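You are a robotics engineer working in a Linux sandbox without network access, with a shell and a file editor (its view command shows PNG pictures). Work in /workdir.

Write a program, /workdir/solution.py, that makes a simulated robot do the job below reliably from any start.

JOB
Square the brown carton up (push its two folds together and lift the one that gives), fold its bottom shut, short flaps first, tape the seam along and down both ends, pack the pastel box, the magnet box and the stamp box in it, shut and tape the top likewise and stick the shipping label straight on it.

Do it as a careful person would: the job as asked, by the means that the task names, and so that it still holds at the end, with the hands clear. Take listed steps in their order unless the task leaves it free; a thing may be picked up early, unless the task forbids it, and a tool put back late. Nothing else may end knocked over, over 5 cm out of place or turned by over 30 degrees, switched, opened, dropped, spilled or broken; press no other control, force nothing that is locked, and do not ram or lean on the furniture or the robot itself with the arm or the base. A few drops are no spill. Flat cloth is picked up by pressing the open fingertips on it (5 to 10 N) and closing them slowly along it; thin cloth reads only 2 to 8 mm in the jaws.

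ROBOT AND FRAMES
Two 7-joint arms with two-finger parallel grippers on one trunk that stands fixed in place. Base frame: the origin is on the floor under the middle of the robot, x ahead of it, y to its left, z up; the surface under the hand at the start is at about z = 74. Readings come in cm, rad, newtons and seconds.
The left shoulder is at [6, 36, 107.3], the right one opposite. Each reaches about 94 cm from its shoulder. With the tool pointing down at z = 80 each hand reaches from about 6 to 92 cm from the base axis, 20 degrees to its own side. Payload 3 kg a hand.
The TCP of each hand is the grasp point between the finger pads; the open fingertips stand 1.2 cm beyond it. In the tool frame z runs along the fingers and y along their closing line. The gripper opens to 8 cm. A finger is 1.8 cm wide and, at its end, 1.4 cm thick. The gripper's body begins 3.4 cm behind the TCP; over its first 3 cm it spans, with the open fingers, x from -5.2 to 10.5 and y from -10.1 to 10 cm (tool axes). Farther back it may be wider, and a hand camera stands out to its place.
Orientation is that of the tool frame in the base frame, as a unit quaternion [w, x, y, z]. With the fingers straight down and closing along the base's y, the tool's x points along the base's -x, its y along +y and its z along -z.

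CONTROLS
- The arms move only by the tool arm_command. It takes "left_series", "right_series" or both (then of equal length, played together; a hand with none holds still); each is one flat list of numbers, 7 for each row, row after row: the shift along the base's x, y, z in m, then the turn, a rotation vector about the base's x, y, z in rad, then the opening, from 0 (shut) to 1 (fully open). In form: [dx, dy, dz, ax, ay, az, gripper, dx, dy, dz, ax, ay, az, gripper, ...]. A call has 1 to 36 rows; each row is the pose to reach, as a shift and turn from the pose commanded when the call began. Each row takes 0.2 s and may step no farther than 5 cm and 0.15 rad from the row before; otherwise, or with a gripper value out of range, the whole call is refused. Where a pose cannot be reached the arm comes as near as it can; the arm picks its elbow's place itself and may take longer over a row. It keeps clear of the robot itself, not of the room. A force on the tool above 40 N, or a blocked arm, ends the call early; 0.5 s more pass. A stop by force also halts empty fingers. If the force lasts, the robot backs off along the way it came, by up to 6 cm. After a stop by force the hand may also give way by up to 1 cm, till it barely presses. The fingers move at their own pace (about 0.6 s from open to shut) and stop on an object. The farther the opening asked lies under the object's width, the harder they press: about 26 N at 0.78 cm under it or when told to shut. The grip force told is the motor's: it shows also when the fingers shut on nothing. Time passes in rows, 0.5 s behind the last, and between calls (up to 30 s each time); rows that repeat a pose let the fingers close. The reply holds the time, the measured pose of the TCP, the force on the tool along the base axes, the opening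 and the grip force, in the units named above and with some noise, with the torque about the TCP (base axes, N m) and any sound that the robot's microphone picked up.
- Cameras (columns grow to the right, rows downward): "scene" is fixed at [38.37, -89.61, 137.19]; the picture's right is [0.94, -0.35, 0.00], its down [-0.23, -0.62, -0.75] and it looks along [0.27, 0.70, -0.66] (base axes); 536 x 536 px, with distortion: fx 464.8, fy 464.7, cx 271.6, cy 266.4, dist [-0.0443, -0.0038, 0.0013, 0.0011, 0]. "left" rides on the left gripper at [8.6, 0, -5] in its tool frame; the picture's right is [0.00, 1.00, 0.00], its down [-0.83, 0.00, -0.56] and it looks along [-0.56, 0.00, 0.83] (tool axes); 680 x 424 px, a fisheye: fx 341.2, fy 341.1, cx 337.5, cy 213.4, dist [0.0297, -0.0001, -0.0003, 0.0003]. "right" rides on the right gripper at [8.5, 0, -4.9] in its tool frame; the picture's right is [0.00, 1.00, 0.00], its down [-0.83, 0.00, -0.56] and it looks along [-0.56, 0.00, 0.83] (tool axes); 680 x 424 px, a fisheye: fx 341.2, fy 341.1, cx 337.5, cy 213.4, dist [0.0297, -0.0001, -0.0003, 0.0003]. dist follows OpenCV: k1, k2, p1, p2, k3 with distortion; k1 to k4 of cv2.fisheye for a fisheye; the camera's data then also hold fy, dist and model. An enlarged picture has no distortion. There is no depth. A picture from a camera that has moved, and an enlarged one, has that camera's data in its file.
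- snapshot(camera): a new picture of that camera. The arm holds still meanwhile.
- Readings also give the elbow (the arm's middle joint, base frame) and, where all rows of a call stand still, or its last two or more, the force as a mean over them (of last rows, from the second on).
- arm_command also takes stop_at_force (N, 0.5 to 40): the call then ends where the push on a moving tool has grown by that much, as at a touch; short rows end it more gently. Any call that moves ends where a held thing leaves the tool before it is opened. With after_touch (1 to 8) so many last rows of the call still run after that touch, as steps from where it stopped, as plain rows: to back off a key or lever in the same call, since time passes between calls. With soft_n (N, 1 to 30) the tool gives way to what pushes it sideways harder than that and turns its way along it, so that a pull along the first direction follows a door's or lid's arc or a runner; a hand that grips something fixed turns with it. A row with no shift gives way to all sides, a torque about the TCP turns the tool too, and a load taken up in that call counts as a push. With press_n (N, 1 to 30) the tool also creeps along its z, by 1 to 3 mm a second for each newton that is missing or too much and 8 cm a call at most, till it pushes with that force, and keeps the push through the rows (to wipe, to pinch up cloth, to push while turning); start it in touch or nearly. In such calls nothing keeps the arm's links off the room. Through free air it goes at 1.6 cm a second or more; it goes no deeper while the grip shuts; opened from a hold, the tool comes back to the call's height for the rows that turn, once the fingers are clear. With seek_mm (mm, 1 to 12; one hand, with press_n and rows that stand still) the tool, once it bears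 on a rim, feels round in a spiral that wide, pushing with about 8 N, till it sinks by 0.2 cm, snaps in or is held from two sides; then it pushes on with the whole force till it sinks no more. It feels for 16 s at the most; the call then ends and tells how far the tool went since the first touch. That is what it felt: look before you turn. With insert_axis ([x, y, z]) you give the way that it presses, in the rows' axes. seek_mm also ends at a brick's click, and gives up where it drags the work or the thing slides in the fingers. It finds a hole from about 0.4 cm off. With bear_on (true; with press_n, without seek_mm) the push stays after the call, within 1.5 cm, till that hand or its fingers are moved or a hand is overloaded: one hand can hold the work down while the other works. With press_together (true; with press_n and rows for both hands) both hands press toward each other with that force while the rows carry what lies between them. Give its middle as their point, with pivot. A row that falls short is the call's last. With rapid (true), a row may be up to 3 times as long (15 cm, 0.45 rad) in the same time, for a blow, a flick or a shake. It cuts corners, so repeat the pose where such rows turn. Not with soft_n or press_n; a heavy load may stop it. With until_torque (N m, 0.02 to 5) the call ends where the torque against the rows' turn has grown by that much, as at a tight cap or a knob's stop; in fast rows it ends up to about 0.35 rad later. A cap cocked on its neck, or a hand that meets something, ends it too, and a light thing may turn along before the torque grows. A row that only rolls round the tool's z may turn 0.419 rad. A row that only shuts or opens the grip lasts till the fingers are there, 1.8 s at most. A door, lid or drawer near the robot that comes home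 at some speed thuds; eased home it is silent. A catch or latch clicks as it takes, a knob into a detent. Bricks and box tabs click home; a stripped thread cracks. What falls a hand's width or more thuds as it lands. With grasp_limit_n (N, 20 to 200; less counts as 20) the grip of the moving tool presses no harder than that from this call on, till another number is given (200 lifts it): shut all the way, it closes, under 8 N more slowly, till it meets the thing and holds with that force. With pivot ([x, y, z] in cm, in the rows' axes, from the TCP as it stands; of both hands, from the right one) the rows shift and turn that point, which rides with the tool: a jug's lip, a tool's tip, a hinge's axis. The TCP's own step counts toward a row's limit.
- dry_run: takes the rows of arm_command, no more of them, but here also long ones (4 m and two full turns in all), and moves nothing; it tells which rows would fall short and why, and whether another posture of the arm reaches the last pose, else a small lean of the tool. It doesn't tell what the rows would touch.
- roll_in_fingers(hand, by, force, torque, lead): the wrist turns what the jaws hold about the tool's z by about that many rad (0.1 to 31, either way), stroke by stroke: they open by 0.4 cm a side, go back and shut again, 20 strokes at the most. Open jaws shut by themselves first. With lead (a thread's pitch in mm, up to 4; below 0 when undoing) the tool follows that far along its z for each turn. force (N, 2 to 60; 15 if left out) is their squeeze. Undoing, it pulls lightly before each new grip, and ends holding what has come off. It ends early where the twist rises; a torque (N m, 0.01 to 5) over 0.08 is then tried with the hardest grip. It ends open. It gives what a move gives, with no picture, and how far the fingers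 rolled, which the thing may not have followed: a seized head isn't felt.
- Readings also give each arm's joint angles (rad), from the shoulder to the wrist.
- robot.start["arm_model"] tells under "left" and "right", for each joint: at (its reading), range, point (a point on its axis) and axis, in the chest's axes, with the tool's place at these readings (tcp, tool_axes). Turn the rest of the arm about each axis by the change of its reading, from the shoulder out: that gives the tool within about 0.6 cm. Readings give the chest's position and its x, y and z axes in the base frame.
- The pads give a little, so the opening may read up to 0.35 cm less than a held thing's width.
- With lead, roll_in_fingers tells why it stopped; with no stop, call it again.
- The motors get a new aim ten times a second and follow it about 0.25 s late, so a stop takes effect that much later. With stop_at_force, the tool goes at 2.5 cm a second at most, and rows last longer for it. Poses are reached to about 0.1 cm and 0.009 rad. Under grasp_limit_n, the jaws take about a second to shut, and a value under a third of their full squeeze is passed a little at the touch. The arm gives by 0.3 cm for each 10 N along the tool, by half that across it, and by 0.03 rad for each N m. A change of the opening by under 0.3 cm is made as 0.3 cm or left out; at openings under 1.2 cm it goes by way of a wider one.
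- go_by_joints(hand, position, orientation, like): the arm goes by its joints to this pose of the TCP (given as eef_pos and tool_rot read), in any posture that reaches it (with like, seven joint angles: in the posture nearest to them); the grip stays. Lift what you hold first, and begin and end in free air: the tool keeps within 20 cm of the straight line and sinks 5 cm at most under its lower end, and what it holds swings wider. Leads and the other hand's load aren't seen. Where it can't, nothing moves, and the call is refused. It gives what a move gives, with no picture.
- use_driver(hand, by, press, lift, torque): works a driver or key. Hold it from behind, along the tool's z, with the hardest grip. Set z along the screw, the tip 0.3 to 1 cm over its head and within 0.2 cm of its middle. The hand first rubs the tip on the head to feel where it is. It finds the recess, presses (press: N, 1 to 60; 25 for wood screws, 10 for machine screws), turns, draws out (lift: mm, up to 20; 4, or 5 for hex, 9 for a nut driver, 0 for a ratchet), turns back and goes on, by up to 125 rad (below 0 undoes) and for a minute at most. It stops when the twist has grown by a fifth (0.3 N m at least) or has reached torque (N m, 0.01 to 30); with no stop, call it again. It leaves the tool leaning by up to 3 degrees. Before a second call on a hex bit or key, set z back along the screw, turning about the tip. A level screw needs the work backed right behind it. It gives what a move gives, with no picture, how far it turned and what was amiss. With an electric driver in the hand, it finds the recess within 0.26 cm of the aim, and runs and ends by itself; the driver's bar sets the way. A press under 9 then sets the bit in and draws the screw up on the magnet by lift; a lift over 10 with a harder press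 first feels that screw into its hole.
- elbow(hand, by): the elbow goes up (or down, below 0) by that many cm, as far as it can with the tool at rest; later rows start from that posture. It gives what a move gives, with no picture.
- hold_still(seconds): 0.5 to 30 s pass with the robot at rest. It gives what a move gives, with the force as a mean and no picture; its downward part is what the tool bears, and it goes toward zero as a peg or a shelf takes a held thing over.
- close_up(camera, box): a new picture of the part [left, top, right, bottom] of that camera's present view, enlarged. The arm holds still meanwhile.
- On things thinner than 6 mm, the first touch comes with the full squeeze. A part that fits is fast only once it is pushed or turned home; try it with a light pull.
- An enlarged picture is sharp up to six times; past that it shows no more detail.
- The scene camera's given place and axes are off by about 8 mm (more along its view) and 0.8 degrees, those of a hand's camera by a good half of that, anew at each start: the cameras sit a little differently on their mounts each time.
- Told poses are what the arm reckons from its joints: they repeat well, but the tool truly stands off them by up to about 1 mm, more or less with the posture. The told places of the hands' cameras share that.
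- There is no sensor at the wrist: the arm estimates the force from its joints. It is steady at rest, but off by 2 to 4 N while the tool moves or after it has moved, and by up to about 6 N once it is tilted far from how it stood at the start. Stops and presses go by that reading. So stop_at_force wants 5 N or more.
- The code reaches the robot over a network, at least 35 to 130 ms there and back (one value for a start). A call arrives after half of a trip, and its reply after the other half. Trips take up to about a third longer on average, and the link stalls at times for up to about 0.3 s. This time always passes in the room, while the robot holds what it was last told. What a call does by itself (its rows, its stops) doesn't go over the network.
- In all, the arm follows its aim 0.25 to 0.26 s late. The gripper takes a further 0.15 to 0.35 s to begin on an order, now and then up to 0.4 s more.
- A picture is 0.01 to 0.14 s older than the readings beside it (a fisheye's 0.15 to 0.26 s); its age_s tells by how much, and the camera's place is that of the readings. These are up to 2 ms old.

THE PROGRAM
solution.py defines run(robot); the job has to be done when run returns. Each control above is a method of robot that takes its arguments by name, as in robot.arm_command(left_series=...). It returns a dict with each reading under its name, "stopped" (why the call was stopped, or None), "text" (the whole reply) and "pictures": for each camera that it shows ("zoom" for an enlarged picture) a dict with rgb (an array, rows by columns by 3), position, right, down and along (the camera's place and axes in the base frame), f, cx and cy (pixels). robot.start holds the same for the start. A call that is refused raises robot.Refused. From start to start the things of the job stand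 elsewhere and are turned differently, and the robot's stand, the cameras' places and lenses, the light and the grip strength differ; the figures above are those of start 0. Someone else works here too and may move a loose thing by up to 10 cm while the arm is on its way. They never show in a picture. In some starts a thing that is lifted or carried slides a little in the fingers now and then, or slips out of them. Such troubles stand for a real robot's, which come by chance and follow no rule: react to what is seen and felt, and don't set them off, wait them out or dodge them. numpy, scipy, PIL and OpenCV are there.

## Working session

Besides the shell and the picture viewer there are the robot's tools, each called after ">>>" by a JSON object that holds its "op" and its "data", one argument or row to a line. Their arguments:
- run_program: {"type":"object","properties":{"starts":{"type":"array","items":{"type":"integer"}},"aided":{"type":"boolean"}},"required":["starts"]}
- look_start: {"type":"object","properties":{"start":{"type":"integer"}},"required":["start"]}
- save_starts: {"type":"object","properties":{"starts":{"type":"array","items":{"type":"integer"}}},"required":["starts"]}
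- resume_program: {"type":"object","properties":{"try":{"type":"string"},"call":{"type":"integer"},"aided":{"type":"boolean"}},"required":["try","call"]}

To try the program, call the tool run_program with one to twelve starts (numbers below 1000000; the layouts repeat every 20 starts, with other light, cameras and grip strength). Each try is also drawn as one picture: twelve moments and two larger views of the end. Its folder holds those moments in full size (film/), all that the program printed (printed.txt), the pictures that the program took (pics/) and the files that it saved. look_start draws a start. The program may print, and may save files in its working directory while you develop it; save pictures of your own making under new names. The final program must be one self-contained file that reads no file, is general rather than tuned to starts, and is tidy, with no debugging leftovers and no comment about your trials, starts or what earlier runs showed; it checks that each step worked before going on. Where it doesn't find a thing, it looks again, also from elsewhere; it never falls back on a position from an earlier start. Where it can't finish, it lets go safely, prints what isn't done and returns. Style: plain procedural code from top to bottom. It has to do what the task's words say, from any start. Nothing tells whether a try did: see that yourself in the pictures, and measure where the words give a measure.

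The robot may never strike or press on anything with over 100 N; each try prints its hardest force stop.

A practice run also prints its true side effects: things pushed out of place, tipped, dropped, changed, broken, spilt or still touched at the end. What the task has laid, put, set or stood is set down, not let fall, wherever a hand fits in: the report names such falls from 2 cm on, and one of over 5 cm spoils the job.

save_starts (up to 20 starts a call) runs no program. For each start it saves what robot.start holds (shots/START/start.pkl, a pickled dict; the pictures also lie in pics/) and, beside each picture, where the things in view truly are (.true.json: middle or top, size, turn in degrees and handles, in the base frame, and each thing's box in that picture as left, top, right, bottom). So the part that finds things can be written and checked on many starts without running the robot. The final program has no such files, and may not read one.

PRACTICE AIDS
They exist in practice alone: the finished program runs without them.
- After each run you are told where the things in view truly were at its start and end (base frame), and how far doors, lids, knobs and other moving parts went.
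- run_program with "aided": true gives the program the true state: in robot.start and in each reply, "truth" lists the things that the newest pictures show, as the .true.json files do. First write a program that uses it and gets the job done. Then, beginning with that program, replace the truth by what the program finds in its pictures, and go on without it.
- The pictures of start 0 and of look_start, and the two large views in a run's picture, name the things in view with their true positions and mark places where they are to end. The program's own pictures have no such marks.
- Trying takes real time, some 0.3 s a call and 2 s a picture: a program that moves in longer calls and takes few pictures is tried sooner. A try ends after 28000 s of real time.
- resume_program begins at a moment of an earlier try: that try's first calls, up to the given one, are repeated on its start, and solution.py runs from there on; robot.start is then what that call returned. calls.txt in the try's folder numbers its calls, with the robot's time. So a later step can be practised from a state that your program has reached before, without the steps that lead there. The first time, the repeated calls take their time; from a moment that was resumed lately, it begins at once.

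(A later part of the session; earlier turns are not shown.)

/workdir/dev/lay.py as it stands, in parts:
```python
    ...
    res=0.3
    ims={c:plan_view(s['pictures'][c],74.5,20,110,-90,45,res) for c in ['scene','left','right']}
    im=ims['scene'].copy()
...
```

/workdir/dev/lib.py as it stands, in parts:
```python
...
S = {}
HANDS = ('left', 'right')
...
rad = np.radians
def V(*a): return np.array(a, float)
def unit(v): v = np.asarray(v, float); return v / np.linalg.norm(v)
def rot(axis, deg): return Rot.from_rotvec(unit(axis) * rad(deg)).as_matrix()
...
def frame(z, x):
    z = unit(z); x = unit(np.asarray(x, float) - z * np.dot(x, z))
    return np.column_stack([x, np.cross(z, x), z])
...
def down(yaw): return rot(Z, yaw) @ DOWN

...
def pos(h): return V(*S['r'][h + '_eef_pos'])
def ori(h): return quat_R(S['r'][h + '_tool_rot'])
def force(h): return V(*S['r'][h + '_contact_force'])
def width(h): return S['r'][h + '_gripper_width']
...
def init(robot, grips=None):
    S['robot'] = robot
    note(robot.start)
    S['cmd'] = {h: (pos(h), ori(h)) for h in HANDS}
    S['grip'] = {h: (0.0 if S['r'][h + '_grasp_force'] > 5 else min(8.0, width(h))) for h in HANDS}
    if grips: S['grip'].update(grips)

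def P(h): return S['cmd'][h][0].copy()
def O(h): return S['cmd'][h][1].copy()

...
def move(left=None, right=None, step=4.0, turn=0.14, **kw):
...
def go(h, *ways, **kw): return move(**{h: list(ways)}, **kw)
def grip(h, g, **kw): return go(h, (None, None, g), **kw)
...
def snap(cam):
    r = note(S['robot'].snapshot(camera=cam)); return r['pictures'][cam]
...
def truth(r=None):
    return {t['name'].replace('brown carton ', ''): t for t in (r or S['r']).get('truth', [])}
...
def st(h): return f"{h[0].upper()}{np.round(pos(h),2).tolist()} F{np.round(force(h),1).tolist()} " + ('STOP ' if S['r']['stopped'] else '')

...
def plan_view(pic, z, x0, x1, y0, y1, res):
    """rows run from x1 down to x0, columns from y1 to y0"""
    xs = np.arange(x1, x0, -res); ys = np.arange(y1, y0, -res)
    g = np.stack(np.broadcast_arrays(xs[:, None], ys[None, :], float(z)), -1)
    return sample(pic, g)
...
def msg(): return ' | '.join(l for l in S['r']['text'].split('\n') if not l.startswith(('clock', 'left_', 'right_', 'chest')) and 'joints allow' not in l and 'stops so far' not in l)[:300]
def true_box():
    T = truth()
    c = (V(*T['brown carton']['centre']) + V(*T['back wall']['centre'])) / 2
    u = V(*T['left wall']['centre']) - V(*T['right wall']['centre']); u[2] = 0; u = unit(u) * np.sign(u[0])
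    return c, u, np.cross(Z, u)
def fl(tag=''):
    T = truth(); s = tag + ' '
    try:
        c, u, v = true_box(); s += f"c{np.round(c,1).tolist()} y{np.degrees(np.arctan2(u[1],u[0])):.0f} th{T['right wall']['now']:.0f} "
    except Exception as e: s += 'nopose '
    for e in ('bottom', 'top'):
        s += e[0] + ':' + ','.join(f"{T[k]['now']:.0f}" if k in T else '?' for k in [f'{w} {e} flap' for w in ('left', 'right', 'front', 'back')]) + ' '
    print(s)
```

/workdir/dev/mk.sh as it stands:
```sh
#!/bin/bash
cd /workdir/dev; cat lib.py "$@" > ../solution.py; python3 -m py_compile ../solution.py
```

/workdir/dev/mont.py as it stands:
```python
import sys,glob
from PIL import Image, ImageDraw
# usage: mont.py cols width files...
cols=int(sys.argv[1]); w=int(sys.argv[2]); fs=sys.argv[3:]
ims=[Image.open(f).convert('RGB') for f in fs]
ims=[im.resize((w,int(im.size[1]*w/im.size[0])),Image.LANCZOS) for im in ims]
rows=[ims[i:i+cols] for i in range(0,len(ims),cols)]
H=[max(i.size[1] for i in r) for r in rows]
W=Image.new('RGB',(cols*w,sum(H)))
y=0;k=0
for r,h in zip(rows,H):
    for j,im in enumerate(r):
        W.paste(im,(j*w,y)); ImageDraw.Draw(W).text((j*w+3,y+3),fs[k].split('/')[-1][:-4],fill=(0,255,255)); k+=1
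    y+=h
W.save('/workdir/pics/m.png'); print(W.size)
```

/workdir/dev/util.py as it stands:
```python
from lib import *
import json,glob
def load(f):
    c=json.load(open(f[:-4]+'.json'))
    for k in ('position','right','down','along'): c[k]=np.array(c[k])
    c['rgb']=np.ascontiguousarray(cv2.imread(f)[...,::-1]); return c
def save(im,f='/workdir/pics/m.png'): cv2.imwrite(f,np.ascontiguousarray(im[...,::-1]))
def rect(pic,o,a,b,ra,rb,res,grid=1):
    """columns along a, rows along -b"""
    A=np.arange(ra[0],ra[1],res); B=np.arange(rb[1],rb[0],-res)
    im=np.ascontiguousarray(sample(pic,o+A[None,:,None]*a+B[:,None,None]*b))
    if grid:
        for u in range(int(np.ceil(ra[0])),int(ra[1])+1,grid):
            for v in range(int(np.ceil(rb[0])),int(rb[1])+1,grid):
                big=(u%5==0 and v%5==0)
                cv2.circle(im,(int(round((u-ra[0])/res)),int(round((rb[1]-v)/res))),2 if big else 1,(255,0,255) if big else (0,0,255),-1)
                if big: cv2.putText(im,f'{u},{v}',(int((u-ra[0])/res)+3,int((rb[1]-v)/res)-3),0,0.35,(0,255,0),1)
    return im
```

```bash
cd /workdir/dev; cat > steps.py <<'E'
TABLE=74.0
def box_frame():
    snap('scene')
    c,u,v=true_box(); c[2]=TABLE
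    return c,np.column_stack([u,v,Z])
def put(B,p,R=None,g=None): return (B[0]+B[1]@V(*p), None if R is None else B[1]@R, g)

def short_flaps(B,rim):
    """rim: height of the long flaps' hinges"""
    ways={}
    for h,s in (('left',1),('right',-1)):
        R=rot(Y,s*10)@down(-90)
        out=R[:,1]*np.sign(R[0,1])*s
        def corner(d,z,k): return put(B,V(s*(11.15-d),2.0,rim-0.4+z)+out*k-R[:,2]*1.2,R,8)
        w=[corner(-2.2,12,5.4),corner(-2.2,5.5,5.4),corner(-0.2,5.5,5.4),corner(1.7,5.2,5.4),corner(3.4,4.2,5.4),corner(4.3,2.4,5.4),
           corner(3.0,0.2,4),corner(2.7,-1.6,4),corner(2.0,-2.8,4),corner(1.0,-3.3,4),corner(2.6,-2.2,4),corner(3.0,3,4),corner(1,10,4)]
        ways[h]=w
    move(left=ways['left'][:1],right=ways['right'][:1]); fl(st('left')+st('right')+msg())
    for a,b in ((1,3),(3,6),(6,8),(8,10),(10,13)):
        move(left=ways['left'][a:b],right=ways['right'][a:b],step=1.5); fl(f'{b} '+st('left')+st('right')+msg())

def long_flaps(B,rim):
    ways={}
    for h,s in (('left',1),('right',-1)):
        R=rot(X,-s*30)@down(-s*90)
        def tip(a,r,gap=0):
            n=V(0,s*np.cos(rad(a)),np.sin(rad(a)))
            q=V(0,s*7.67,rim)+r*V(0,-s*np.sin(rad(a)),np.cos(rad(a)))+n*(0.18+gap+0.92*abs(R[:,0]@n))
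            return put(B,q-R[:,2]*1.2,R,8)
        ways[h]=[tip(0,13,4),tip(0,5.7,2.5)]+[tip(a,5.7-a/100) for a in (0,15,30,45,60,75,90)]+[tip(45,5,3),tip(0,13,4)]
    move(left=ways['left'][:1],right=ways['right'][:1]); fl(st('left')+st('right')+msg())
    for a,b in ((1,5),(5,9),(9,11)):
        move(left=ways['left'][a:b],right=ways['right'][a:b],step=1.5); fl(f'{b} '+st('left')+st('right')+msg())

GRIP_AT=V(-4.6,-1.7,0)
def gun_pose(B,s,z,psi):
    R=rot(Y,-psi)@frame(Y,Z)
    return put(B,V(s,0,z)-R@V(GRIP_AT[0]-14.1,-3.3,0),R,0)
def tq(h): return f"T{np.round(S['r'][h+'_wrist_torque'],2).tolist()} "
def tp():
    for k,t in truth().items():
        if 'tape' in k or 'gun' in k: print('  ',{a:b for a,b in t.items() if a not in('box','foot_top_z')})
E
cat > e11.py <<'E'
def run(robot):
    init(robot,{'left':0,'right':0})
    c0=V(50,-24.2,0); c1=V(45,-23,0)
    W={h:[(P(h)+Z*1,)]+[(c0+(c1-c0)*f/60+rot(Z,-f)@(P(h)-c0)+Z*1,rot(Z,-f)@O(h)) for f in range(10,61,10)] for h in HANDS}
    for h in HANDS: W[h].append((W[h][-1][0]-Z*1.1,))
    move(**W,step=2); print(st('left'),st('right'),msg())
    move(left=[(None,None,3)],right=[(None,None,3)])
    move(**{h:[(P(h)-O(h)[:,2]*8,)] for h in HANDS})
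    B=box_frame(); fl('yawed')
    short_flaps(B,17.7)
    B=box_frame(); fl('short')
    long_flaps(B,17.7)
    c=V(47.9,-60.6,76.9); G=rot(Z,10)
    g=c+G@GRIP_AT
    go('right',(g+Z*15,down(10),6),(g,)); grip('right',0); snap('right'); tp()
    go('right',(g+Z*28,))
    B=box_frame(); fl('long')
    RH=rot(Z,45)@rot(X,-30)@down(-90)
    def hold(z): return put(B,V(-5,0,z+0.46)-RH[:,2]*1.2,RH,8)
    go('left',hold(26),hold(18.6),step=2); fl(st('left')+msg())
    go('left',hold(17.0),step=0.5,stop_at_force=12); fl(st('left')+msg())
    go('right',gun_pose(B,16,24,-5),gun_pose(B,14.5,13,-5)); fl(st('right')+tq('right')+msg()); snap('scene'); snap('right'); tp()
E
./mk.sh steps.py e11.py
```

```text
(no output)
```

>>> {"op": "resume_program", "data": {
  "try": "runs/014_start12",
  "call": 26,
  "aided": true
}}

```text
start 12: the program ran to its end; ended at 98 s after 25 calls; force stops 3, the hardest at 46 N; side effects: parcel gun is still touched; picture: runs/018_start12/film.png
truly, at the start (base frame, cm): brown carton middle [45.3, -21.1, 74.2], turned -91.0 degrees; pastel box middle [35.9, 8.7, 75.3], turned -77.0 degrees; brown carton inside top [40.8, -21.0, 81.8], turned -91.0 degrees; magnet box middle [46.0, -1.3, 75.6], turned 80.0 degrees; stamp box middle [59.0, -2.4, 75.8], turned 85.0 degrees; shipping label middle [51.2, 12.8, 81.5], turned -90.0 degrees; brown carton back top flap middle [53.8, -36.3, 75.1], turned to 0.0 degrees (shut 90.0, open 0.0); brown carton back wall middle [44.9, -36.1, 75.1], turned to 178.0 degrees (shut 90.0, open 0.0); carton leaflet middle [76.6, -24.3, 87.3], turned -90.0 degrees; brown carton right wall middle [44.9, -39.6, 74.4], turned to 2.0 degrees (shut 90.0, open 0.0); brown carton front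 top flap middle [54.1, -21.3, 74.2], turned to 0.0 degrees (shut 90.0, open 0.0); brown carton left top flap middle [53.8, -17.8, 74.8], turned to 0.0 degrees (shut 90.0, open 0.0); label feeder middle [53.8, 12.8, 77.7], turned -90.0 degrees; brown carton left wall middle [45.3, -17.6, 74.8], turned to 2.0 degrees (shut 90.0, open 0.0); brown carton back bottom flap middle [36.1, -35.9, 75.1], turned to 0.0 degrees (shut 90.0, open 0.0); brown carton right bottom flap middle [36.4, -39.4, 74.4], turned to -0.0 degrees (shut 90.0, open 0.0)
truly, at the end (base frame, cm): brown carton middle [38.2, -15.9, 86.6], turned -107.0 degrees; pastel box middle [35.9, 8.7, 75.3], turned -77.0 degrees; brown carton inside top [45.5, -18.2, 91.1], turned -107.0 degrees; magnet box middle [46.0, -1.3, 75.6], turned 80.0 degrees; stamp box middle [59.0, -2.4, 75.8], turned 85.0 degrees; shipping label middle [51.2, 12.8, 81.5], turned -90.0 degrees; brown carton right bottom flap middle [43.3, -25.6, 92.1], turned to 78.5 degrees (shut 90.0, open 0.0); red tape gun middle [62.7, -11.0, 100.3], turned -144.0 degrees; brown carton right wall middle [42.1, -29.1, 86.6], turned to 88.0 degrees (shut 90.0, open 0.0); brown carton front bottom flap middle [38.5, -16.0, 95.5], turned to 4.9 degrees (shut 90.0, open 0.0); brown carton back bottom flap middle [52.4, -20.9, 95.5], turned to 3.8 degrees (shut 90.0, open 0.0); brown carton back wall middle [52.7, -21.0, 86.6], turned to 92.0 degrees (shut 90.0, open 0.0); brown carton left bottom flap middle [47.5, -11.4, 91.8], turned to 82.5 degrees (shut 90.0, open 0.0); brown carton right top flap middle [42.0, -29.1, 78.2], turned to 0.0 degrees (shut 90.0, open 0.0); brown carton front top flap middle [38.2, -15.9, 77.8], turned to 0.2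 degrees (shut 90.0, open 0.0); brown carton back top flap middle [52.7, -21.0, 77.8], turned to 0.2 degrees (shut 90.0, open 0.0)
truly, parts that move: brown carton back top flap turns from 90 (shut) to 0 (open) degrees: 0 at the start, -0.1 to 2.6 on the way, 0.2 at the end; brown carton back wall turns from 90 (shut) to 0 (open) degrees: 178 at the start, 90 to 178 on the way, 92 at the end; brown carton right wall turns from 90 (shut) to 0 (open) degrees: 2 at the start, 2 to 90 on the way, 88 at the end; brown carton front top flap turns from 90 (shut) to 0 (open) degrees: 0 at the start, -1.6 to 1.6 on the way, 0.2 at the end; brown carton left top flap turns from 90 (shut) to 0 (open) degrees: 0 at the start, 0 to 0 on the way, 0 at the end; brown carton left wall turns from 90 (shut) to 0 (open) degrees: 2 at the start, 2 to 90 on the way, 88 at the end; brown carton back bottom flap turns from 90 (shut) to 0 (open) degrees: 0 at the start, -0.8 to 15.3 on the way, 3.8 at the end; brown carton right bottom flap turns from 90 (shut) to 0 (open) degrees: -0 at the start, -0 to 152.5 on the way, 78.5 at the end
35.11, -29.45, 90.34] F[-0.2, 0.4, 5.5]  c[46.2, -23.4, 86.6] y38 th88 b:118,121,-0,-1 t:0,0,1,0 
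10 L[56.16, -13.13, 88.69] F[-5.0, -3.0, 5.5] R[34.36, -30.13, 88.82] F[2.3, 1.1, 4.2] right hand out of reach, approached as far as the arm can: row 2 (row 2: joint 4 at its end (1 is at the shoulder); short by 0.7 cm and 0.0 rad) c[46.2, -23.4, 86.6] y38 th88 b:160,152,-0,-1 t:0,0,1,-0 
13 L[56.36, -12.93, 101.77] F[-0.3, -0.4, -0.2] R[34.28, -30.27, 101.97] F[-0.5, 0.8, -0.2]  c[46.3, -23.2, 86.6] y38 th88 b:83,79,-0,-1 t:0,0,1,0 
short c[46.3, -23.2, 86.6] y38 th88 b:83,79,-0,-1 t:0,0,1,? 
L[38.19, -12.78, 105.75] F[0.2, -0.3, -1.6] R[55.03, -33.3, 105.97] F[-2.6, -0.2, 0.1]  c[46.3, -23.2, 86.6] y38 th88 b:83,79,-0,-1 t:0,?,1,0 
5 L[41.72, -17.64, 98.0] F[-6.0, 5.5, 2.0] STOP R[51.66, -29.24, 98.76] F[3.8, -4.6, 0.5] STOP stopped in row 11 (left hand): the force on the tool passed its limit at 40 N (the readings are from after the stop); the commanded pose is now the measured one c[46.6, -23.6, 86.6] y38 th90 b:83,79,15,14 t:?,0,-2,3 
9 L[41.81, -17.85, 97.56] F[-1.6, 5.7, 1.0] STOP R[51.69, -29.62, 98.68] F[2.9, -3.6, 0.9] STOP stopped in row 3 (left hand): the force on the tool passed its limit at 46 N (the readings are from after the stop); the commanded pose is now the measured one c[46.8, -24.0, 86.6] y38 th90 b:83,79,14,15 t:?,0,2,1 
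11 L[38.15, -13.0, 105.76] F[0.0, 0.8, -1.9] R[54.4, -33.52, 105.59] F[-0.1, -0.5, -0.9]  c[46.4, -23.8, 86.6] y38 th88 b:82,79,4,4 t:0,?,1,0 
   {'name': 'red tape gun', 'centre': [47.9, -60.5, 76.9], 'size': [30.7, 12.5, 5.8], 'yaw': 10.0, 'tilt': 0, 'handles': [[39.0, -63.7, 76.9]]}
long c[46.4, -23.8, 86.6] y38 th88 b:82,79,4,4 t:0,0,1,? 
L[41.91, -27.03, 96.59] F[0.2, -1.4, 7.9] STOP stopped in row 12 (left hand): the force on the tool passed its limit at 40 N (the readings are from after the stop); the commanded pose is now the measured one c[46.5, -23.9, 86.6] y38 th88 b:83,79,5,4 t:?,0,0,0 
L[41.89, -27.14, 96.59] F[-0.6, -1.4, 3.7] STOP stopped in row 3 (left hand): the force on the tool changed by as much as was asked; the commanded pose now lies on the row's line, as far along as the tool got c[46.8, -24.2, 86.6] y38 th88 b:83,78,4,4 t:?,0,0,0 
R[61.54, -11.65, 105.17] F[-1.7, -1.0, -3.2] T[-0.24, 0.02, -0.3]  c[45.4, -18.4, 86.6] y73 th88 b:82,78,5,4 t:?,0,0,0 
   {'name': 'red tape gun', 'centre': [62.7, -11.0, 100.3], 'size': [30.7, 12.5, 5.8], 'yaw': -144.0, 'tilt': 90, 'handles': [[62.0, -11.6, 109.7]]}
```

```bash
cd /workdir; head -9 runs/018_start12/printed.txt | cut -c1-330; cat runs/018_start12/calls.txt | sed -n 26,42p | tr '\n' ';'
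```

```text
L[56.47, -24.37, 99.17] F[-0.2, -0.6, 1.0]  R[34.92, -21.19, 99.25] F[-1.1, 0.3, -1.1]  left hand out of reach, approached as far as the arm can: row 12 (row 12: the arm is stretched; short by 0.5 cm and 0.035 rad)
yawed c[46.2, -23.4, 86.6] y38 th88 b:-1,-0,-0,-1 t:0,0,?,0 
L[59.76, -10.08, 103.53] F[-0.6, -0.1, -0.4] R[30.1, -33.37, 103.56] F[0.5, 1.6, -0.3]  c[46.2, -23.4, 86.6] y38 th88 b:-1,-0,-0,-1 t:0,0,1,? 
3 L[59.77, -10.13, 99.62] F[-0.5, 1.1, 1.8] R[30.27, -33.43, 100.27] F[-1.1, -1.2, -0.1] right hand out of reach, approached as far as the arm can: row 3 (row 3: joint 2, 4 at its end (1 is at the shoulder); short by 0.6 cm and 0.0 rad) c[46.2, -23.4, 86.6] y38 th88 b:-1,-0,-0,-1 t:0,0,1,? 
6 L[54.76, -14.22, 94.18] F[-1.5, 0.9, 5.8] R[35.35, -29.32, 94.12] F[1.8, -0.8, 5.5]  c[46.2, -23.4, 86.6] y38 th88 b:61,61,-0,-1 t:0,0,1,-0 
8 L[54.92, -14.11, 90.44] F[-2.2, -3.1, 6.3] R[35.11, -29.45, 90.34] F[-0.2, 0.4, 5.5]  c[46.2, -23.4, 86.6] y38 th88 b:118,121,-0,-1 t:0,0,1,0 
10 L[56.16, -13.13, 88.69] F[-5.0, -3.0, 5.5] R[34.36, -30.13, 88.82] F[2.3, 1.1, 4.2] right hand out of reach, approached as far as the arm can: row 2 (row 2: joint 4 at its end (1 is at the shoulder); short by 0.7 cm and 0.0 rad) c[46.2, -23.4, 86.6] y38 th88 b:160,152,-0,-1 t:0,0,1,-0 
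13 L[56.36, -12.93, 101.77] F[-0.3, -0.4, -0.2] R[34.28, -30.27, 101.97] F[-0.5, 0.8, -0.2]  c[46.3, -23.2, 86.6] y38 th88 b:83,79,-0,-1 t:0,0,1,0 
short c[46.3, -23.2, 86.6] y38 th88 b:83,79,-0,-1 t:0,0,1,? 
26 51.2 s arm_command;27 54.4 s arm_command;28 55.6 s arm_command;29 56.9 s arm_command;30 57.0 s snapshot;31 60.1 s arm_command;32 61.3 s arm_command;33 63.6 s arm_command;34 65.0 s arm_command;35 66.0 s arm_command;36 68.8 s arm_command;37 68.9 s snapshot;38 74.2 s arm_command;39 77.2 s arm_command;40 78.3 s arm_command;41 80.5 s arm_command;42 85.2 s arm_command;
```

```bash
cd /workdir/dev; cat lay.py; cat > lay2.py <<'E'
from util import *
import pickle
ims=[]
for s in range(20):
    st_=pickle.load(open(f'/workdir/shots/{s}/start.pkl','rb'))
    acc=np.zeros((250,300,3)); 
    for cam in ('scene','left','right'):
        p=st_['pictures'][cam]
        im=plan_view(p,74,10,110,-80,40,0.4).astype(float)
        ok=(im.sum(2)>0)
        wood=(im[...,0]>im[...,2]*1.25)&(im[...,0]>80)
        cur=(acc[...,0]>acc[...,2]*1.25)&(acc[...,0]>80)
        m=ok&((acc.sum(2)==0)|(wood&~cur)|(wood&(cam!='scene')))
        acc[m]=im[m]
    im=np.ascontiguousarray(acc.astype(np.uint8))
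    for x in range(20,110,10): cv2.line(im,(0,int((110-x)/0.4)),(8,int((110-x)/0.4)),(0,0,255),1); cv2.putText(im,str(x),(10,int((110-x)/0.4)+3),0,0.3,(0,0,255),1)
    for y in range(-60,40,20): cv2.putText(im,str(y),(int((40-y)/0.4)-6,245),0,0.3,(0,255,255),1)
    cv2.putText(im,str(s),(270,15),0,0.5,(0,255,0),2)
    ims.append(im)
save(np.vstack([np.hstack(ims[i:i+5]) for i in range(0,20,5)]))
E
python3 lay2.py
```

```text
from lib import *
import pickle
out=[]
for i in range(20):
    s=pickle.load(open(f'../shots/{i}/start.pkl','rb'))
    res=0.3
    ims={c:plan_view(s['pictures'][c],74.5,20,110,-90,45,res) for c in ['scene','left','right']}
    im=ims['scene'].copy()
    ys=np.arange(45,-90,-res)
    for c in ['left','right']:
        p=dict(s['pictures'][c]); rgb=p['rgb'].copy(); rgb[300:,:220]=0; rgb[300:,440:]=0; rgb[:3]=0; p['rgb']=rgb
        v=plan_view(p,74.5,20,110,-90,45,res)
        m=(cv2.erode(v.max(2),np.ones((3,3)))>0)&(abs(ys-p['position'][1])<24)[None,:]
        im[m]=v[m]
    im=np.ascontiguousarray(im)
    for x in range(20,111,10):
        for y in range(-90,46,10):
            cv2.circle(im,(int((45-y)/res),int((110-x)/res)),3 if (x==50 and y==0) else 1,(255,0,0) if x==50 or y==0 else (0,0,255),-1)
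    cv2.putText(im,str(i),(5,20),0,0.7,(0,255,255),2)
    out.append(im)
W=np.vstack([np.hstack(out[i:i+4]) for i in range(0,20,4)])
cv2.imwrite('../pics/m.png',W[...,::-1]); print(W.shape)
```

View /workdir/pics/m.png

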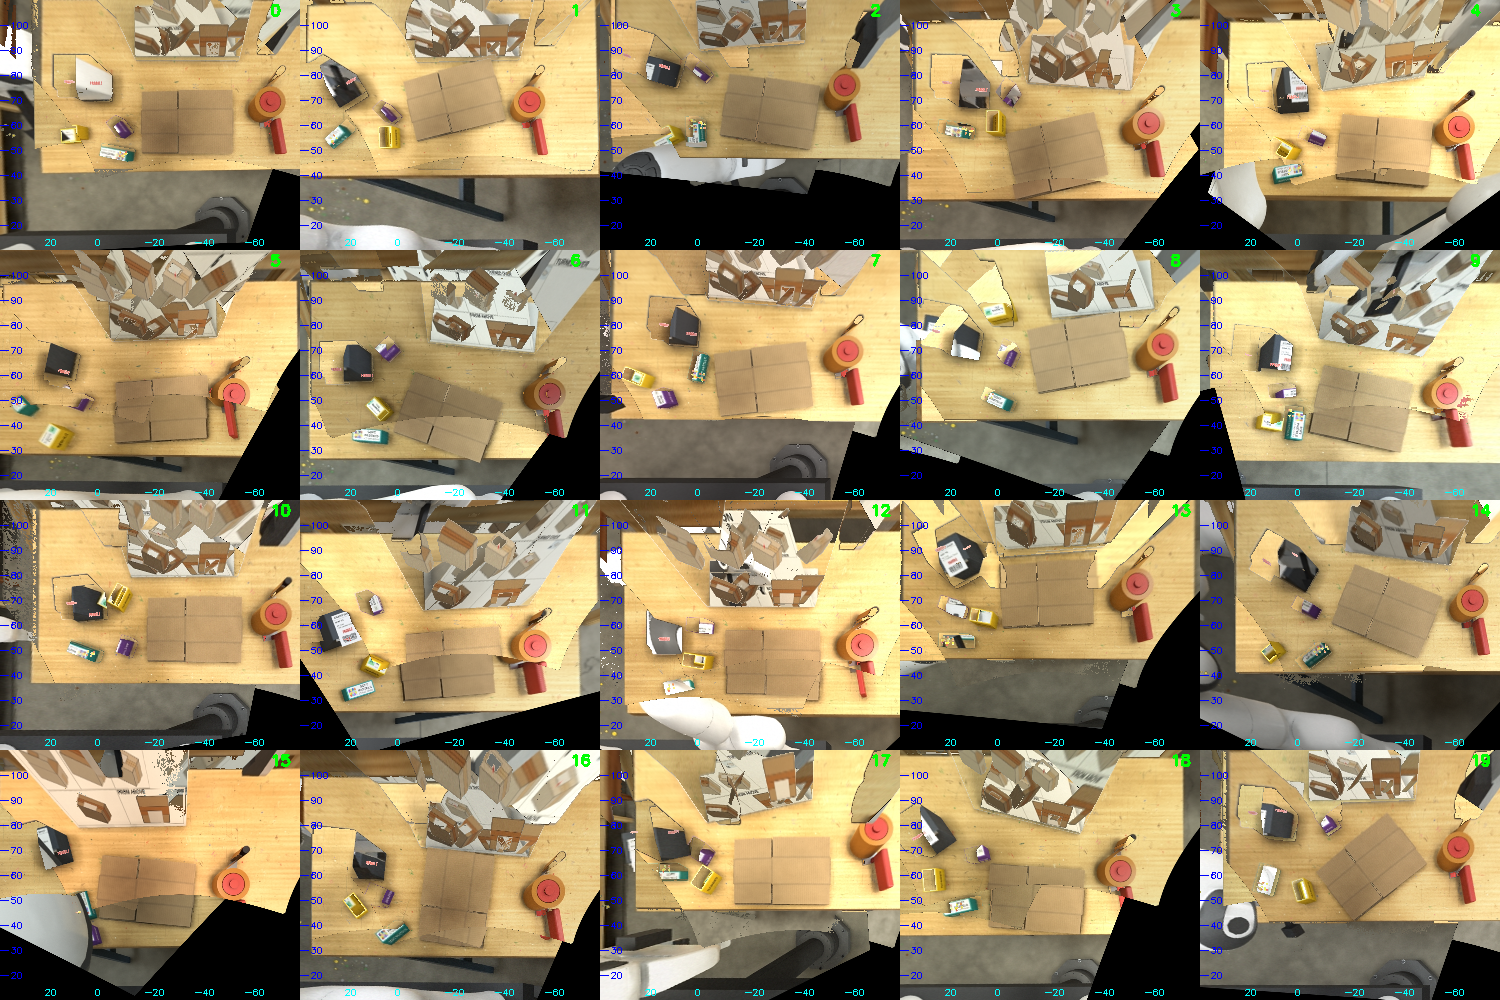

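```bash
cd /workdir/dev; cat > e12.py <<'E'
def side(B,s,z,gap):
    R=rot(X,-s*55)@down(-s*90)
    return put(B,V(0,s*(7.85+gap+0.92*abs(R[1,0])),z)-R[:,2]*1.2,R,8)
def run(robot):
    init(robot,{'left':8,'right':8})
    B=box_frame(); fl()
    move(left=[side(B,1,22,5),side(B,1,14.5,2)],right=[side(B,-1,22,5),side(B,-1,14.5,2)]); fl(st('left')+st('right')+msg())
    move(left=[side(B,1,14.5,-0.3)],right=[side(B,-1,14.5,-0.3)],step=0.5); fl(st('left')+st('right')+msg())
    Bs=[(B[0]+(V(50,-20,74)-B[0])*f+Z*z,rot(Z,22*f)@B[1]) for f,z in ((0,1),(0.5,1),(1,1),(1,0))]
    move(left=[side(b,1,14.5,-0.3) for b in Bs],right=[side(b,-1,14.5,-0.3) for b in Bs],step=1); fl(st('left')+st('right')+msg())
    B=Bs[-1]
    move(left=[side(B,1,14.5,3),side(B,1,28,7)],right=[side(B,-1,14.5,3),side(B,-1,28,7)]); fl(st('left')+st('right')+msg())
    c=V(47.9,-60.6,76.9); G=rot(Z,10)
    g=c+G@GRIP_AT
    go('right',(g+Z*22,down(10),6),(g,)); grip('right',0); snap('right'); tp(); print(msg(),st('right'),width('right'))
    go('right',(g+Z*28,))
    B=box_frame(); fl('long')
    RH=rot(Z,45)@rot(X,-30)@down(-90)
    def hold(z): return put(B,V(-5,0,z+0.46)-RH[:,2]*1.2,RH,8)
    go('left',hold(26),hold(18.6),step=2); fl(st('left')+msg())
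    go('left',hold(17.0),step=0.5,stop_at_force=12); fl(st('left')+msg())
    go('right',gun_pose(B,16,24,5),gun_pose(B,14.5,13,5)); fl(st('right')+tq('right')+msg()); snap('scene'); snap('right'); tp()
    for s in (13.2,12.6,12.2,11.8):
        go('right',gun_pose(B,s,13,5),step=0.5); fl(f'{s} '+st('right')+tq('right')+f"{width('right')} "+msg())
    tp(); snap('right')
E
./mk.sh steps.py e12.py; tail -3 ../runs/017_start12/calls.txt
```

```text
72 128.4 s arm_command
73 128.5 s snapshot
74 139.1 s hold_still
```

>>> {"op": "resume_program", "data": {
  "try": "runs/017_start12",
  "call": 74,
  "aided": true
}}

```text
start 12: the program ran to its end; ended at 172 s after 20 calls; force stops 0; side effects: parcel back bottom is still touched; parcel front bottom is still touched; parcel gun is still touched; picture: runs/019_start12/film.png
truly, at the start (base frame, cm): brown carton middle [45.3, -21.1, 74.2], turned -91.0 degrees; pastel box middle [35.9, 8.7, 75.3], turned -77.0 degrees; brown carton inside top [40.8, -21.0, 81.8], turned -91.0 degrees; magnet box middle [46.0, -1.3, 75.6], turned 80.0 degrees; stamp box middle [59.0, -2.4, 75.8], turned 85.0 degrees; shipping label middle [51.2, 12.8, 81.5], turned -90.0 degrees; brown carton back top flap middle [53.8, -36.3, 75.1], turned to 0.0 degrees (shut 90.0, open 0.0); brown carton back wall middle [44.9, -36.1, 75.1], turned to 178.0 degrees (shut 90.0, open 0.0); carton leaflet middle [76.6, -24.3, 87.3], turned -90.0 degrees; brown carton right wall middle [44.9, -39.6, 74.4], turned to 2.0 degrees (shut 90.0, open 0.0); brown carton front top flap middle [54.1, -21.3, 74.2], turned to 0.0 degrees (shut 90.0, open 0.0); brown carton left top flap middle [53.8, -17.8, 74.8], turned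 to 0.0 degrees (shut 90.0, open 0.0); label feeder middle [53.8, 12.8, 77.7], turned -90.0 degrees; brown carton left wall middle [45.3, -17.6, 74.8], turned to 2.0 degrees (shut 90.0, open 0.0); brown carton back bottom flap middle [36.1, -35.9, 75.1], turned to 0.0 degrees (shut 90.0, open 0.0); brown carton right bottom flap middle [36.4, -39.4, 74.4], turned to -0.0 degrees (shut 90.0, open 0.0)
truly, at the end (base frame, cm): brown carton middle [51.0, -27.4, 86.6], turned 20.0 degrees; pastel box middle [35.9, 8.7, 75.3], turned -77.0 degrees; brown carton inside top [48.3, -20.2, 91.1], turned 20.0 degrees; magnet box middle [46.0, -1.3, 75.6], turned 80.0 degrees; stamp box middle [59.0, -2.4, 75.8], turned 85.0 degrees; brown carton left bottom flap middle [41.5, -22.8, 91.3], turned to 90.0 degrees (shut 90.0, open 0.0); brown carton front bottom flap middle [49.6, -23.8, 91.7], turned to 90.3 degrees (shut 90.0, open 0.0); brown carton back bottom flap middle [47.2, -16.5, 91.7], turned to 90.3 degrees (shut 90.0, open 0.0); red tape gun middle [62.9, -13.7, 101.8], turned 88.0 degrees; brown carton left wall middle [37.9, -24.0, 86.6], turned to 89.0 degrees (shut 90.0, open 0.0); brown carton back wall middle [45.9, -12.9, 86.6], turned to 91.0 degrees (shut 90.0, open 0.0); brown carton right bottom flap middle [55.3, -17.6, 91.3], turned to 90.0 degrees (shut 90.0, open 0.0); brown carton left top flap middle [37.9, -24.0, 78.1], turned to 0.0 degrees (shut 90.0, open 0.0); brown carton right wall middle [58.9, -16.3, 86.6], turned to 89.0 degrees (shut 90.0, open 0.0); brown carton front top flap middle [50.9, -27.4, 77.8], turned to 0.9 degrees (shut 90.0, open 0.0); brown carton back top flap middle [46.0, -13.2, 77.8], turned to 4.0 degrees (shut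 90.0, open 0.0)
truly, parts that move: brown carton back top flap turns from 90 (shut) to 0 (open) degrees: 0 at the start, 0 to 4 on the way, 4 at the end; brown carton back wall turns from 90 (shut) to 0 (open) degrees: 178 at the start, 90.3 to 178 on the way, 91 at the end; brown carton right wall turns from 90 (shut) to 0 (open) degrees: 2 at the start, 2 to 89.7 on the way, 89 at the end; brown carton front top flap turns from 90 (shut) to 0 (open) degrees: 0 at the start, 0 to 2 on the way, 0.9 at the end; brown carton left top flap turns from 90 (shut) to 0 (open) degrees: 0 at the start, 0 to 0 on the way, 0 at the end; brown carton left wall turns from 90 (shut) to 0 (open) degrees: 2 at the start, 2 to 89.7 on the way, 89 at the end; brown carton back bottom flap turns from 90 (shut) to 0 (open) degrees: 0 at the start, -1.5 to 90.8 on the way, 90.3 at the end; brown carton right bottom flap turns from 90 (shut) to 0 (open) degrees: -0 at the start, -0 to 98.6 on the way, 90 at the end
 c[47.8, -22.1, 86.6] y-2 th89 b:88,89,48,48 t:?,0,2,1 
L[48.15, -10.73, 89.24] F[0.1, 1.5, 1.3] R[47.45, -33.43, 89.15] F[-2.2, 1.5, 0.9]  c[47.8, -22.1, 86.6] y-2 th89 b:88,89,48,48 t:0,?,2,1 
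L[48.2, -12.78, 89.18] F[-0.4, 9.0, -0.3] R[47.67, -31.49, 89.21] F[-3.3, -7.4, 1.0]  c[47.8, -22.2, 86.6] y-2 th89 b:88,89,48,48 t:?,0,2,1 
L[46.77, -11.23, 89.13] F[-1.1, 4.6, 0.9] R[53.31, -28.78, 89.23] F[0.9, -5.4, 1.7]  c[48.6, -20.6, 86.6] y20 th89 b:88,89,48,47 t:?,0,1,1 
L[44.43, -4.71, 102.7] F[0.1, 0.3, -0.8] R[55.68, -35.35, 102.68] F[-2.1, 0.5, -0.1]  c[48.6, -20.6, 86.6] y20 th89 b:88,89,48,47 t:?,?,1,1 
   {'name': 'red tape gun', 'centre': [47.9, -60.6, 76.9], 'size': [30.7, 12.5, 5.8], 'yaw': 10.0, 'tilt': 0, 'handles': [[39.0, -63.9, 76.9]]}
taken R[43.66, -63.08, 76.92] F[0.6, 0.3, 0.7]  2.21
long c[48.6, -20.6, 86.6] y20 th89 b:88,89,48,47 t:?,0,?,1 
L[43.41, -22.08, 94.48] F[-0.1, -0.8, 8.5]  c[48.3, -20.0, 86.6] y20 th89 b:89,89,76,77 t:0,?,0,? 
L[43.43, -22.13, 93.34] F[-0.3, -2.3, 18.2]  c[48.4, -20.2, 86.6] y20 th89 b:90,90,90,90 t:0,?,1,? 
R[63.68, -14.93, 105.95] F[-3.0, 0.7, -2.3] T[-0.3, -0.09, -0.08]  c[48.4, -20.2, 86.6] y20 th89 b:90,90,90,90 t:0,?,1,? 
   {'name': 'red tape gun', 'centre': [65.1, -12.9, 101.7], 'size': [30.7, 12.5, 5.8], 'yaw': 95.0, 'tilt': 108, 'handles': [[63.8, -16.5, 110.4]]}
13.2 R[62.44, -15.42, 105.9] F[-1.3, 0.7, -4.6] T[-0.03, 0.13, -0.02] 2.21  c[48.4, -20.2, 86.6] y20 th89 b:90,90,90,90 t:0,?,1,4 
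12.6 R[61.93, -15.6, 105.94] F[-0.1, 0.8, -3.7] T[-0.08, -0.37, -0.21] 2.21  c[48.4, -20.2, 86.6] y20 th89 b:90,90,90,90 t:0,?,1,4 
12.2 R[61.66, -15.79, 106.01] F[1.1, 2.3, -3.7] T[0.11, -0.58, -0.36] 2.21  c[48.4, -20.2, 86.6] y20 th89 b:90,90,90,90 t:0,?,1,4 
11.8 R[61.26, -15.89, 105.96] F[1.3, 2.3, -3.7] T[0.17, -0.52, -0.47] 2.24  c[48.4, -20.2, 86.6] y20 th89 b:90,90,90,90 t:0,?,1,4 
   {'name': 'red tape gun', 'centre': [62.9, -13.7, 101.8], 'size': [30.7, 12.5, 5.8], 'yaw': 88.0, 'tilt': 108, 'handles': [[61.2, -17.4, 110.4]]}
```

```bash
cd /workdir; ls runs/019_start12/pics | grep png; python3 dev/mont.py 3 520 runs/019_start12/pics/*_right.png runs/019_start12/pics/*_scene.png
```

```text
104_scene.png
112_right.png
115_scene.png
120_scene.png
121_right.png
126_right.png
(1560, 844)
```

View /workdir/pics/m.png

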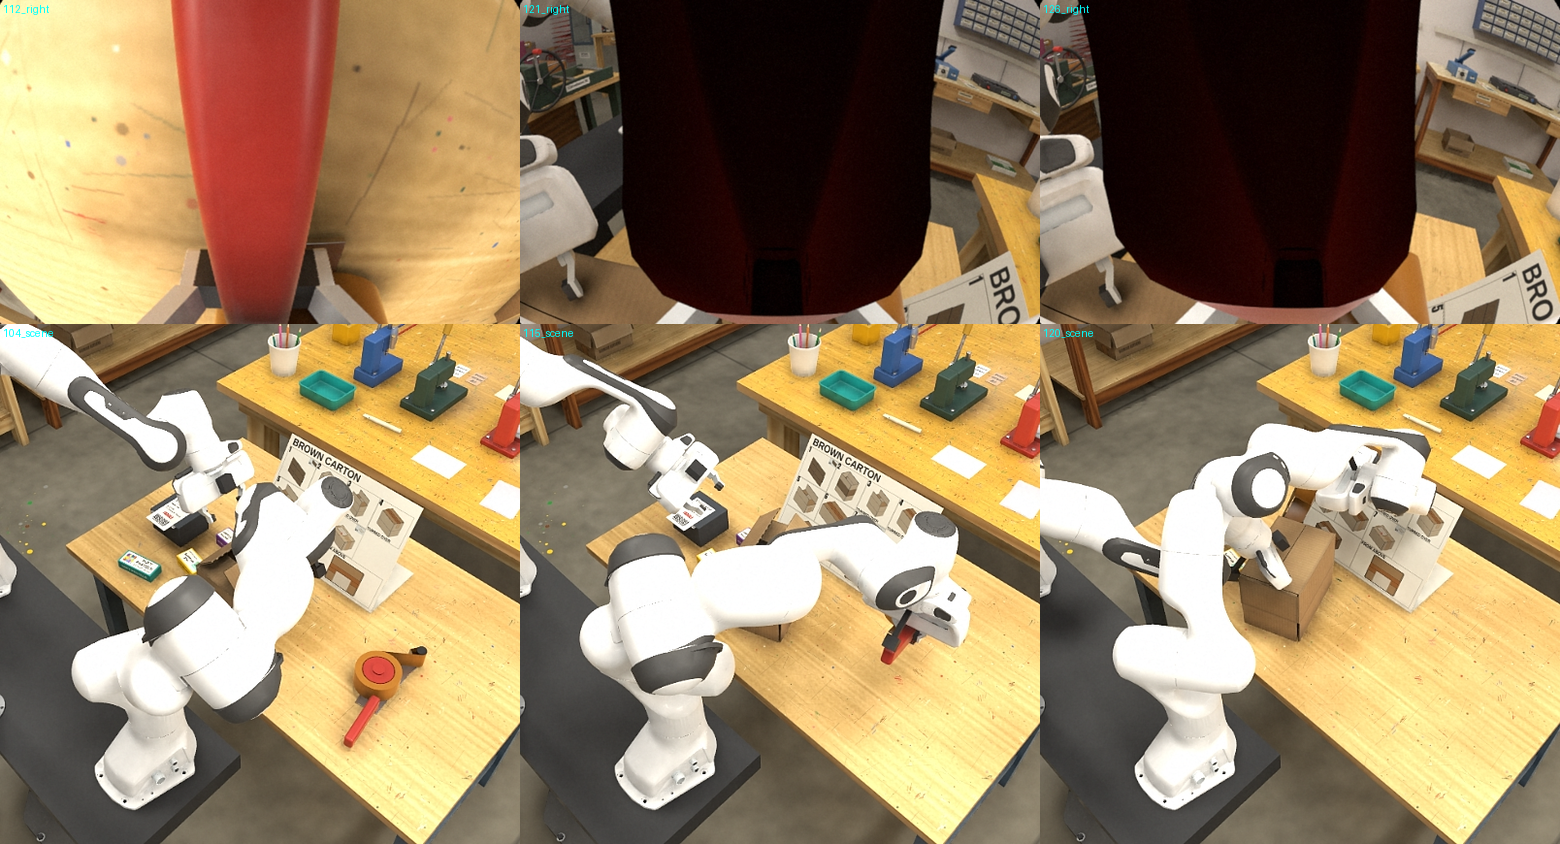

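```bash
cd /workdir/dev; cat ../runs/010_start12/printed.txt | cut -c1-250; sed -n '75,86p' ../runs/019_start12/calls.txt | tr '\n' ';'; cat > e13.py <<'E'
def gun_err(B):
    t=truth().get('red tape gun')
    if not t: return ''
    d=V(*t['centre'])-V(*t['handles'][0]); d=O('right').T@d; h=ori('right').T@(V(*t['handles'][0])-pos('right'))
    d=ori('right').T@(V(*t['centre'])-V(*t['handles'][0]))
    return f"gun z{np.degrees(np.arctan2(d[1],-d[0]))-10.9:.0f} y{np.degrees(np.arctan2(d[2],-d[0])):.0f} h{np.round(h,1).tolist()} "
def run(robot):
    init(robot,{'left':8,'right':8})
    c=V(47.9,-60.6,76.9); G=rot(Z,10)
    g=c+G@GRIP_AT
    go('right',(g+Z*22,down(10),6),(g,),grasp_limit_n=200); grip('right',0); snap('right'); print(S['r']['right_grasp_force'])
    go('right',(g+Z*3,),step=0.7); go('right',(g+Z*28,),step=2)
    B=box_frame(); fl('long'); print(gun_err(B),tq('right'))
    RH=rot(Z,45)@rot(X,-30)@down(-90)
    def hold(z): return put(B,V(-5,0,z+0.46)-RH[:,2]*1.2,RH,8)
    go('left',hold(26),hold(18.6),step=2)
    go('left',hold(17.2),step=0.5); fl(st('left')+msg())
    go('right',gun_pose(B,16,24,5),gun_pose(B,14.5,13,5),step=2.5,turn=0.1); print(st('right')+tq('right')+gun_err(B))
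    def run_to(*a):
        go('right',*[gun_pose(B,*w) for w in a],step=0.8,turn=0.06); print(a[-1],f"F{np.round(B[1].T@force('right'),1).tolist()} T{np.round(B[1].T@V(*S['r']['right_wrist_torque']),2).tolist()} w{width('right')} "+gun_err(B)+msg()[:60])
    run_to((12.6,13,5)); run_to((11.6,13,5)); run_to((11.6,17,5)); snap('scene'); print(list(truth()))
    run_to((11.5,18.5,5),(10.8,18.9,5),(9,18.9,10)); run_to((4,18.9,15)); snap('scene'); fl()
    RS=rot(X,-45)@down(-90)
    def side(z): return put(B,V(2,6,z+0.65)-RS[:,2]*1.2,RS,8)
    go('left',hold(22),side(23),side(18.6),step=2); fl(); go('left',side(17.2),step=0.5); fl(st('left')+msg())
    run_to((-4,18.9,20)); run_to((-10.5,18.9,30)); run_to((-11.6,18.8,45),(-12.3,17.8,55)); run_to((-12.2,13,55)); snap('scene')
    run_to((-12.2,13,42)); run_to((-12.6,13,33)); run_to((-13,12,25)); snap('scene'); tp()
    run_to((-17,12,25)); snap('scene')
    go('left',side(28)); snap('left'); fl(); print(list(truth()))
E
./mk.sh steps.py e13.py
```

```text
R[42.26, -63.31, 76.9] F[-1.4, 1.0, -0.2] 
t=7.7 L p=[40.8, 4.6, 105.5] e=[0.0, -0.0, 0.0] F=[-1.1, 0.0, 0.5] w=8.00 R p=[42.2, -63.3, 76.9] e=[-0.0, 0.0, -0.0] F=[-1.2, 1.0, -0.7] w=2.19  right joints allow a turn about the tool's z of: [3.665, -3.665] 33.9
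{'name': 'red tape gun', 'centre': [47.9, -60.6, 76.9], 'size': [30.7, 12.5, 5.8], 'yaw': 10.0, 'tilt': 0, 'foot_top_z': [74.0, 79.8], 'handles': [[39.0, -63.9, 76.9]]}
R[42.23, -63.35, 86.84] F[0.1, 1.0, -5.0]  [-0.24, 0.35, -0.08] 2.19
{'name': 'red tape gun', 'centre': [47.9, -60.6, 86.9], 'size': [30.7, 12.5, 5.8], 'yaw': 10.0, 'tilt': 0, 'foot_top_z': [83.9, 89.8], 'handles': [[39.0, -63.9, 86.9]]}
{'name': 'red tape gun', 'centre': [47.9, -60.6, 86.9], 'size': [30.7, 12.5, 5.8], 'yaw': 10.0, 'tilt': 0, 'foot_top_z': [83.9, 89.8], 'handles': [[39.0, -63.9, 86.9]]}
75 139.2 s snapshot;76 141.3 s arm_command;77 142.9 s arm_command;78 145.5 s arm_command;79 147.9 s arm_command;80 152.5 s arm_command;81 154.7 s arm_command;82 154.8 s snapshot;83 157.2 s arm_command;84 157.3 s snapshot;85 162.7 s arm_command;86 164.1 s arm_command;
```

>>> {"op": "resume_program", "data": {
  "try": "runs/019_start12",
  "call": 79,
  "aided": true
}}

```text
start 12: the program crashed; ended at 160 s after 6 calls; force stops 0; side effects: parcel gun is still touched; picture: runs/020_start12/film.png
truly, at the start (base frame, cm): brown carton middle [45.3, -21.1, 74.2], turned -91.0 degrees; pastel box middle [35.9, 8.7, 75.3], turned -77.0 degrees; brown carton inside top [40.8, -21.0, 81.8], turned -91.0 degrees; magnet box middle [46.0, -1.3, 75.6], turned 80.0 degrees; stamp box middle [59.0, -2.4, 75.8], turned 85.0 degrees; shipping label middle [51.2, 12.8, 81.5], turned -90.0 degrees; brown carton back top flap middle [53.8, -36.3, 75.1], turned to 0.0 degrees (shut 90.0, open 0.0); brown carton back wall middle [44.9, -36.1, 75.1], turned to 178.0 degrees (shut 90.0, open 0.0); carton leaflet middle [76.6, -24.3, 87.3], turned -90.0 degrees; brown carton right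 wall middle [44.9, -39.6, 74.4], turned to 2.0 degrees (shut 90.0, open 0.0); brown carton front top flap middle [54.1, -21.3, 74.2], turned to 0.0 degrees (shut 90.0, open 0.0); brown carton left top flap middle [53.8, -17.8, 74.8], turned to 0.0 degrees (shut 90.0, open 0.0); label feeder middle [53.8, 12.8, 77.7], turned -90.0 degrees; brown carton left wall middle [45.3, -17.6, 74.8], turned to 2.0 degrees (shut 90.0, open 0.0); brown carton back bottom flap middle [36.1, -35.9, 75.1], turned to 0.0 degrees (shut 90.0, open 0.0); brown carton right bottom flap middle [36.4, -39.4, 74.4], turned to -0.0 degrees (shut 90.0, open 0.0)
truly, at the end (base frame, cm): brown carton middle [51.1, -27.8, 86.6], turned 20.0 degrees; pastel box middle [35.9, 8.7, 75.3], turned -77.0 degrees; brown carton inside top [48.5, -20.6, 91.1], turned 20.0 degrees; magnet box middle [46.0, -1.3, 75.6], turned 80.0 degrees; stamp box middle [59.0, -2.4, 75.8], turned 85.0 degrees; shipping label middle [51.2, 12.8, 81.5], turned -90.0 degrees; red tape gun middle [47.9, -60.6, 104.8], turned 10.0 degrees; brown carton back bottom flap middle [47.0, -16.0, 94.3], turned to 47.4 degrees (shut 90.0, open 0.0); brown carton back wall middle [46.0, -13.3, 86.6], turned to 91.0 degrees (shut 90.0, open 0.0); brown carton right bottom flap middle [55.5, -18.0, 91.4], turned to 88.6 degrees (shut 90.0, open 0.0); brown carton left bottom flap middle [41.7, -23.2, 91.5], turned to 87.5 degrees (shut 90.0, open 0.0); brown carton front bottom flap middle [50.1, -25.2, 94.3], turned to 47.6 degrees (shut 90.0, open 0.0); brown carton right wall middle [59.1, -16.7, 86.6], turned to 89.0 degrees (shut 90.0, open 0.0); brown carton left wall middle [38.1, -24.4, 86.6], turned to 89.0 degrees (shut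 90.0, open 0.0); brown carton back top flap middle [46.0, -13.4, 77.8], turned to 1.1 degrees (shut 90.0, open 0.0); brown carton right top flap middle [59.1, -16.7, 78.2], turned to 0.0 degrees (shut 90.0, open 0.0)
truly, parts that move: brown carton back top flap turns from 90 (shut) to 0 (open) degrees: 0 at the start, 0 to 1.4 on the way, 1.1 at the end; brown carton back wall turns from 90 (shut) to 0 (open) degrees: 178 at the start, 90.9 to 178 on the way, 91 at the end; brown carton right wall turns from 90 (shut) to 0 (open) degrees: 2 at the start, 2 to 89 on the way, 89 at the end; brown carton front top flap turns from 90 (shut) to 0 (open) degrees: 0 at the start, 0 to 2 on the way, 1.2 at the end; brown carton left top flap turns from 90 (shut) to 0 (open) degrees: 0 at the start, 0 to 0 on the way, 0 at the end; brown carton left wall turns from 90 (shut) to 0 (open) degrees: 2 at the start, 2 to 89.1 on the way, 89 at the end; brown carton back bottom flap turns from 90 (shut) to 0 (open) degrees: 0 at the start, 0 to 47.5 on the way, 47.4 at the end; brown carton right bottom flap turns from 90 (shut) to 0 (open) degrees: -0 at the start, -0 to 88.6 on the way, 88.6 at the end
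33.9
Traceback (most recent call last):
  File "solution.py", line 218, in run
    B=box_frame(); fl('long'); print(gun_err(B),tq('right'))
  File "solution.py", line 167, in box_frame
    c,u,v=true_box(); c[2]=TABLE
          ~~~~~~~~^^
  File "solution.py", line 153, in true_box
    c = (V(*T['brown carton']['centre']) + V(*T['back wall']['centre'])) / 2
            ~^^^^^^^^^^^^^^^^
KeyError: 'brown carton'
```

```bash
cd /workdir/dev; python3 - <<'E'
s=open('lib.py').read()
a=s.index('def true_box():'); b=s.index('def fl(')
s=s[:a]+'''def true_box():
    T = truth()
    W = {k: V(*T[k]['centre']) for k in ('brown carton', 'back wall', 'left wall', 'right wall') if k in T}
    if 'left wall' in W and 'right wall' in W:
        c = (W['left wall'] + W['right wall']) / 2
    elif 'brown carton' in W and 'back wall' in W:
        c = (W['brown carton'] + W['back wall']) / 2
    else:
        c = V(*T['inside']['top'])
    if 'left wall' in W and 'right wall' in W and 'inside' not in T and 'brown carton' not in T:
        u = W['left wall'] - W['right wall']
    else:
        u = rot(Z, T['brown carton' if 'brown carton' in T else 'inside']['yaw']) @ X
    u[2] = 0; u = unit(u) * np.sign(u @ S.get('uref', X))
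    return c, u, np.cross(Z, u)
'''+s[b:]
open('lib.py','w').write(s)
E
./mk.sh steps.py e13.py
```

```text
(no output)
```

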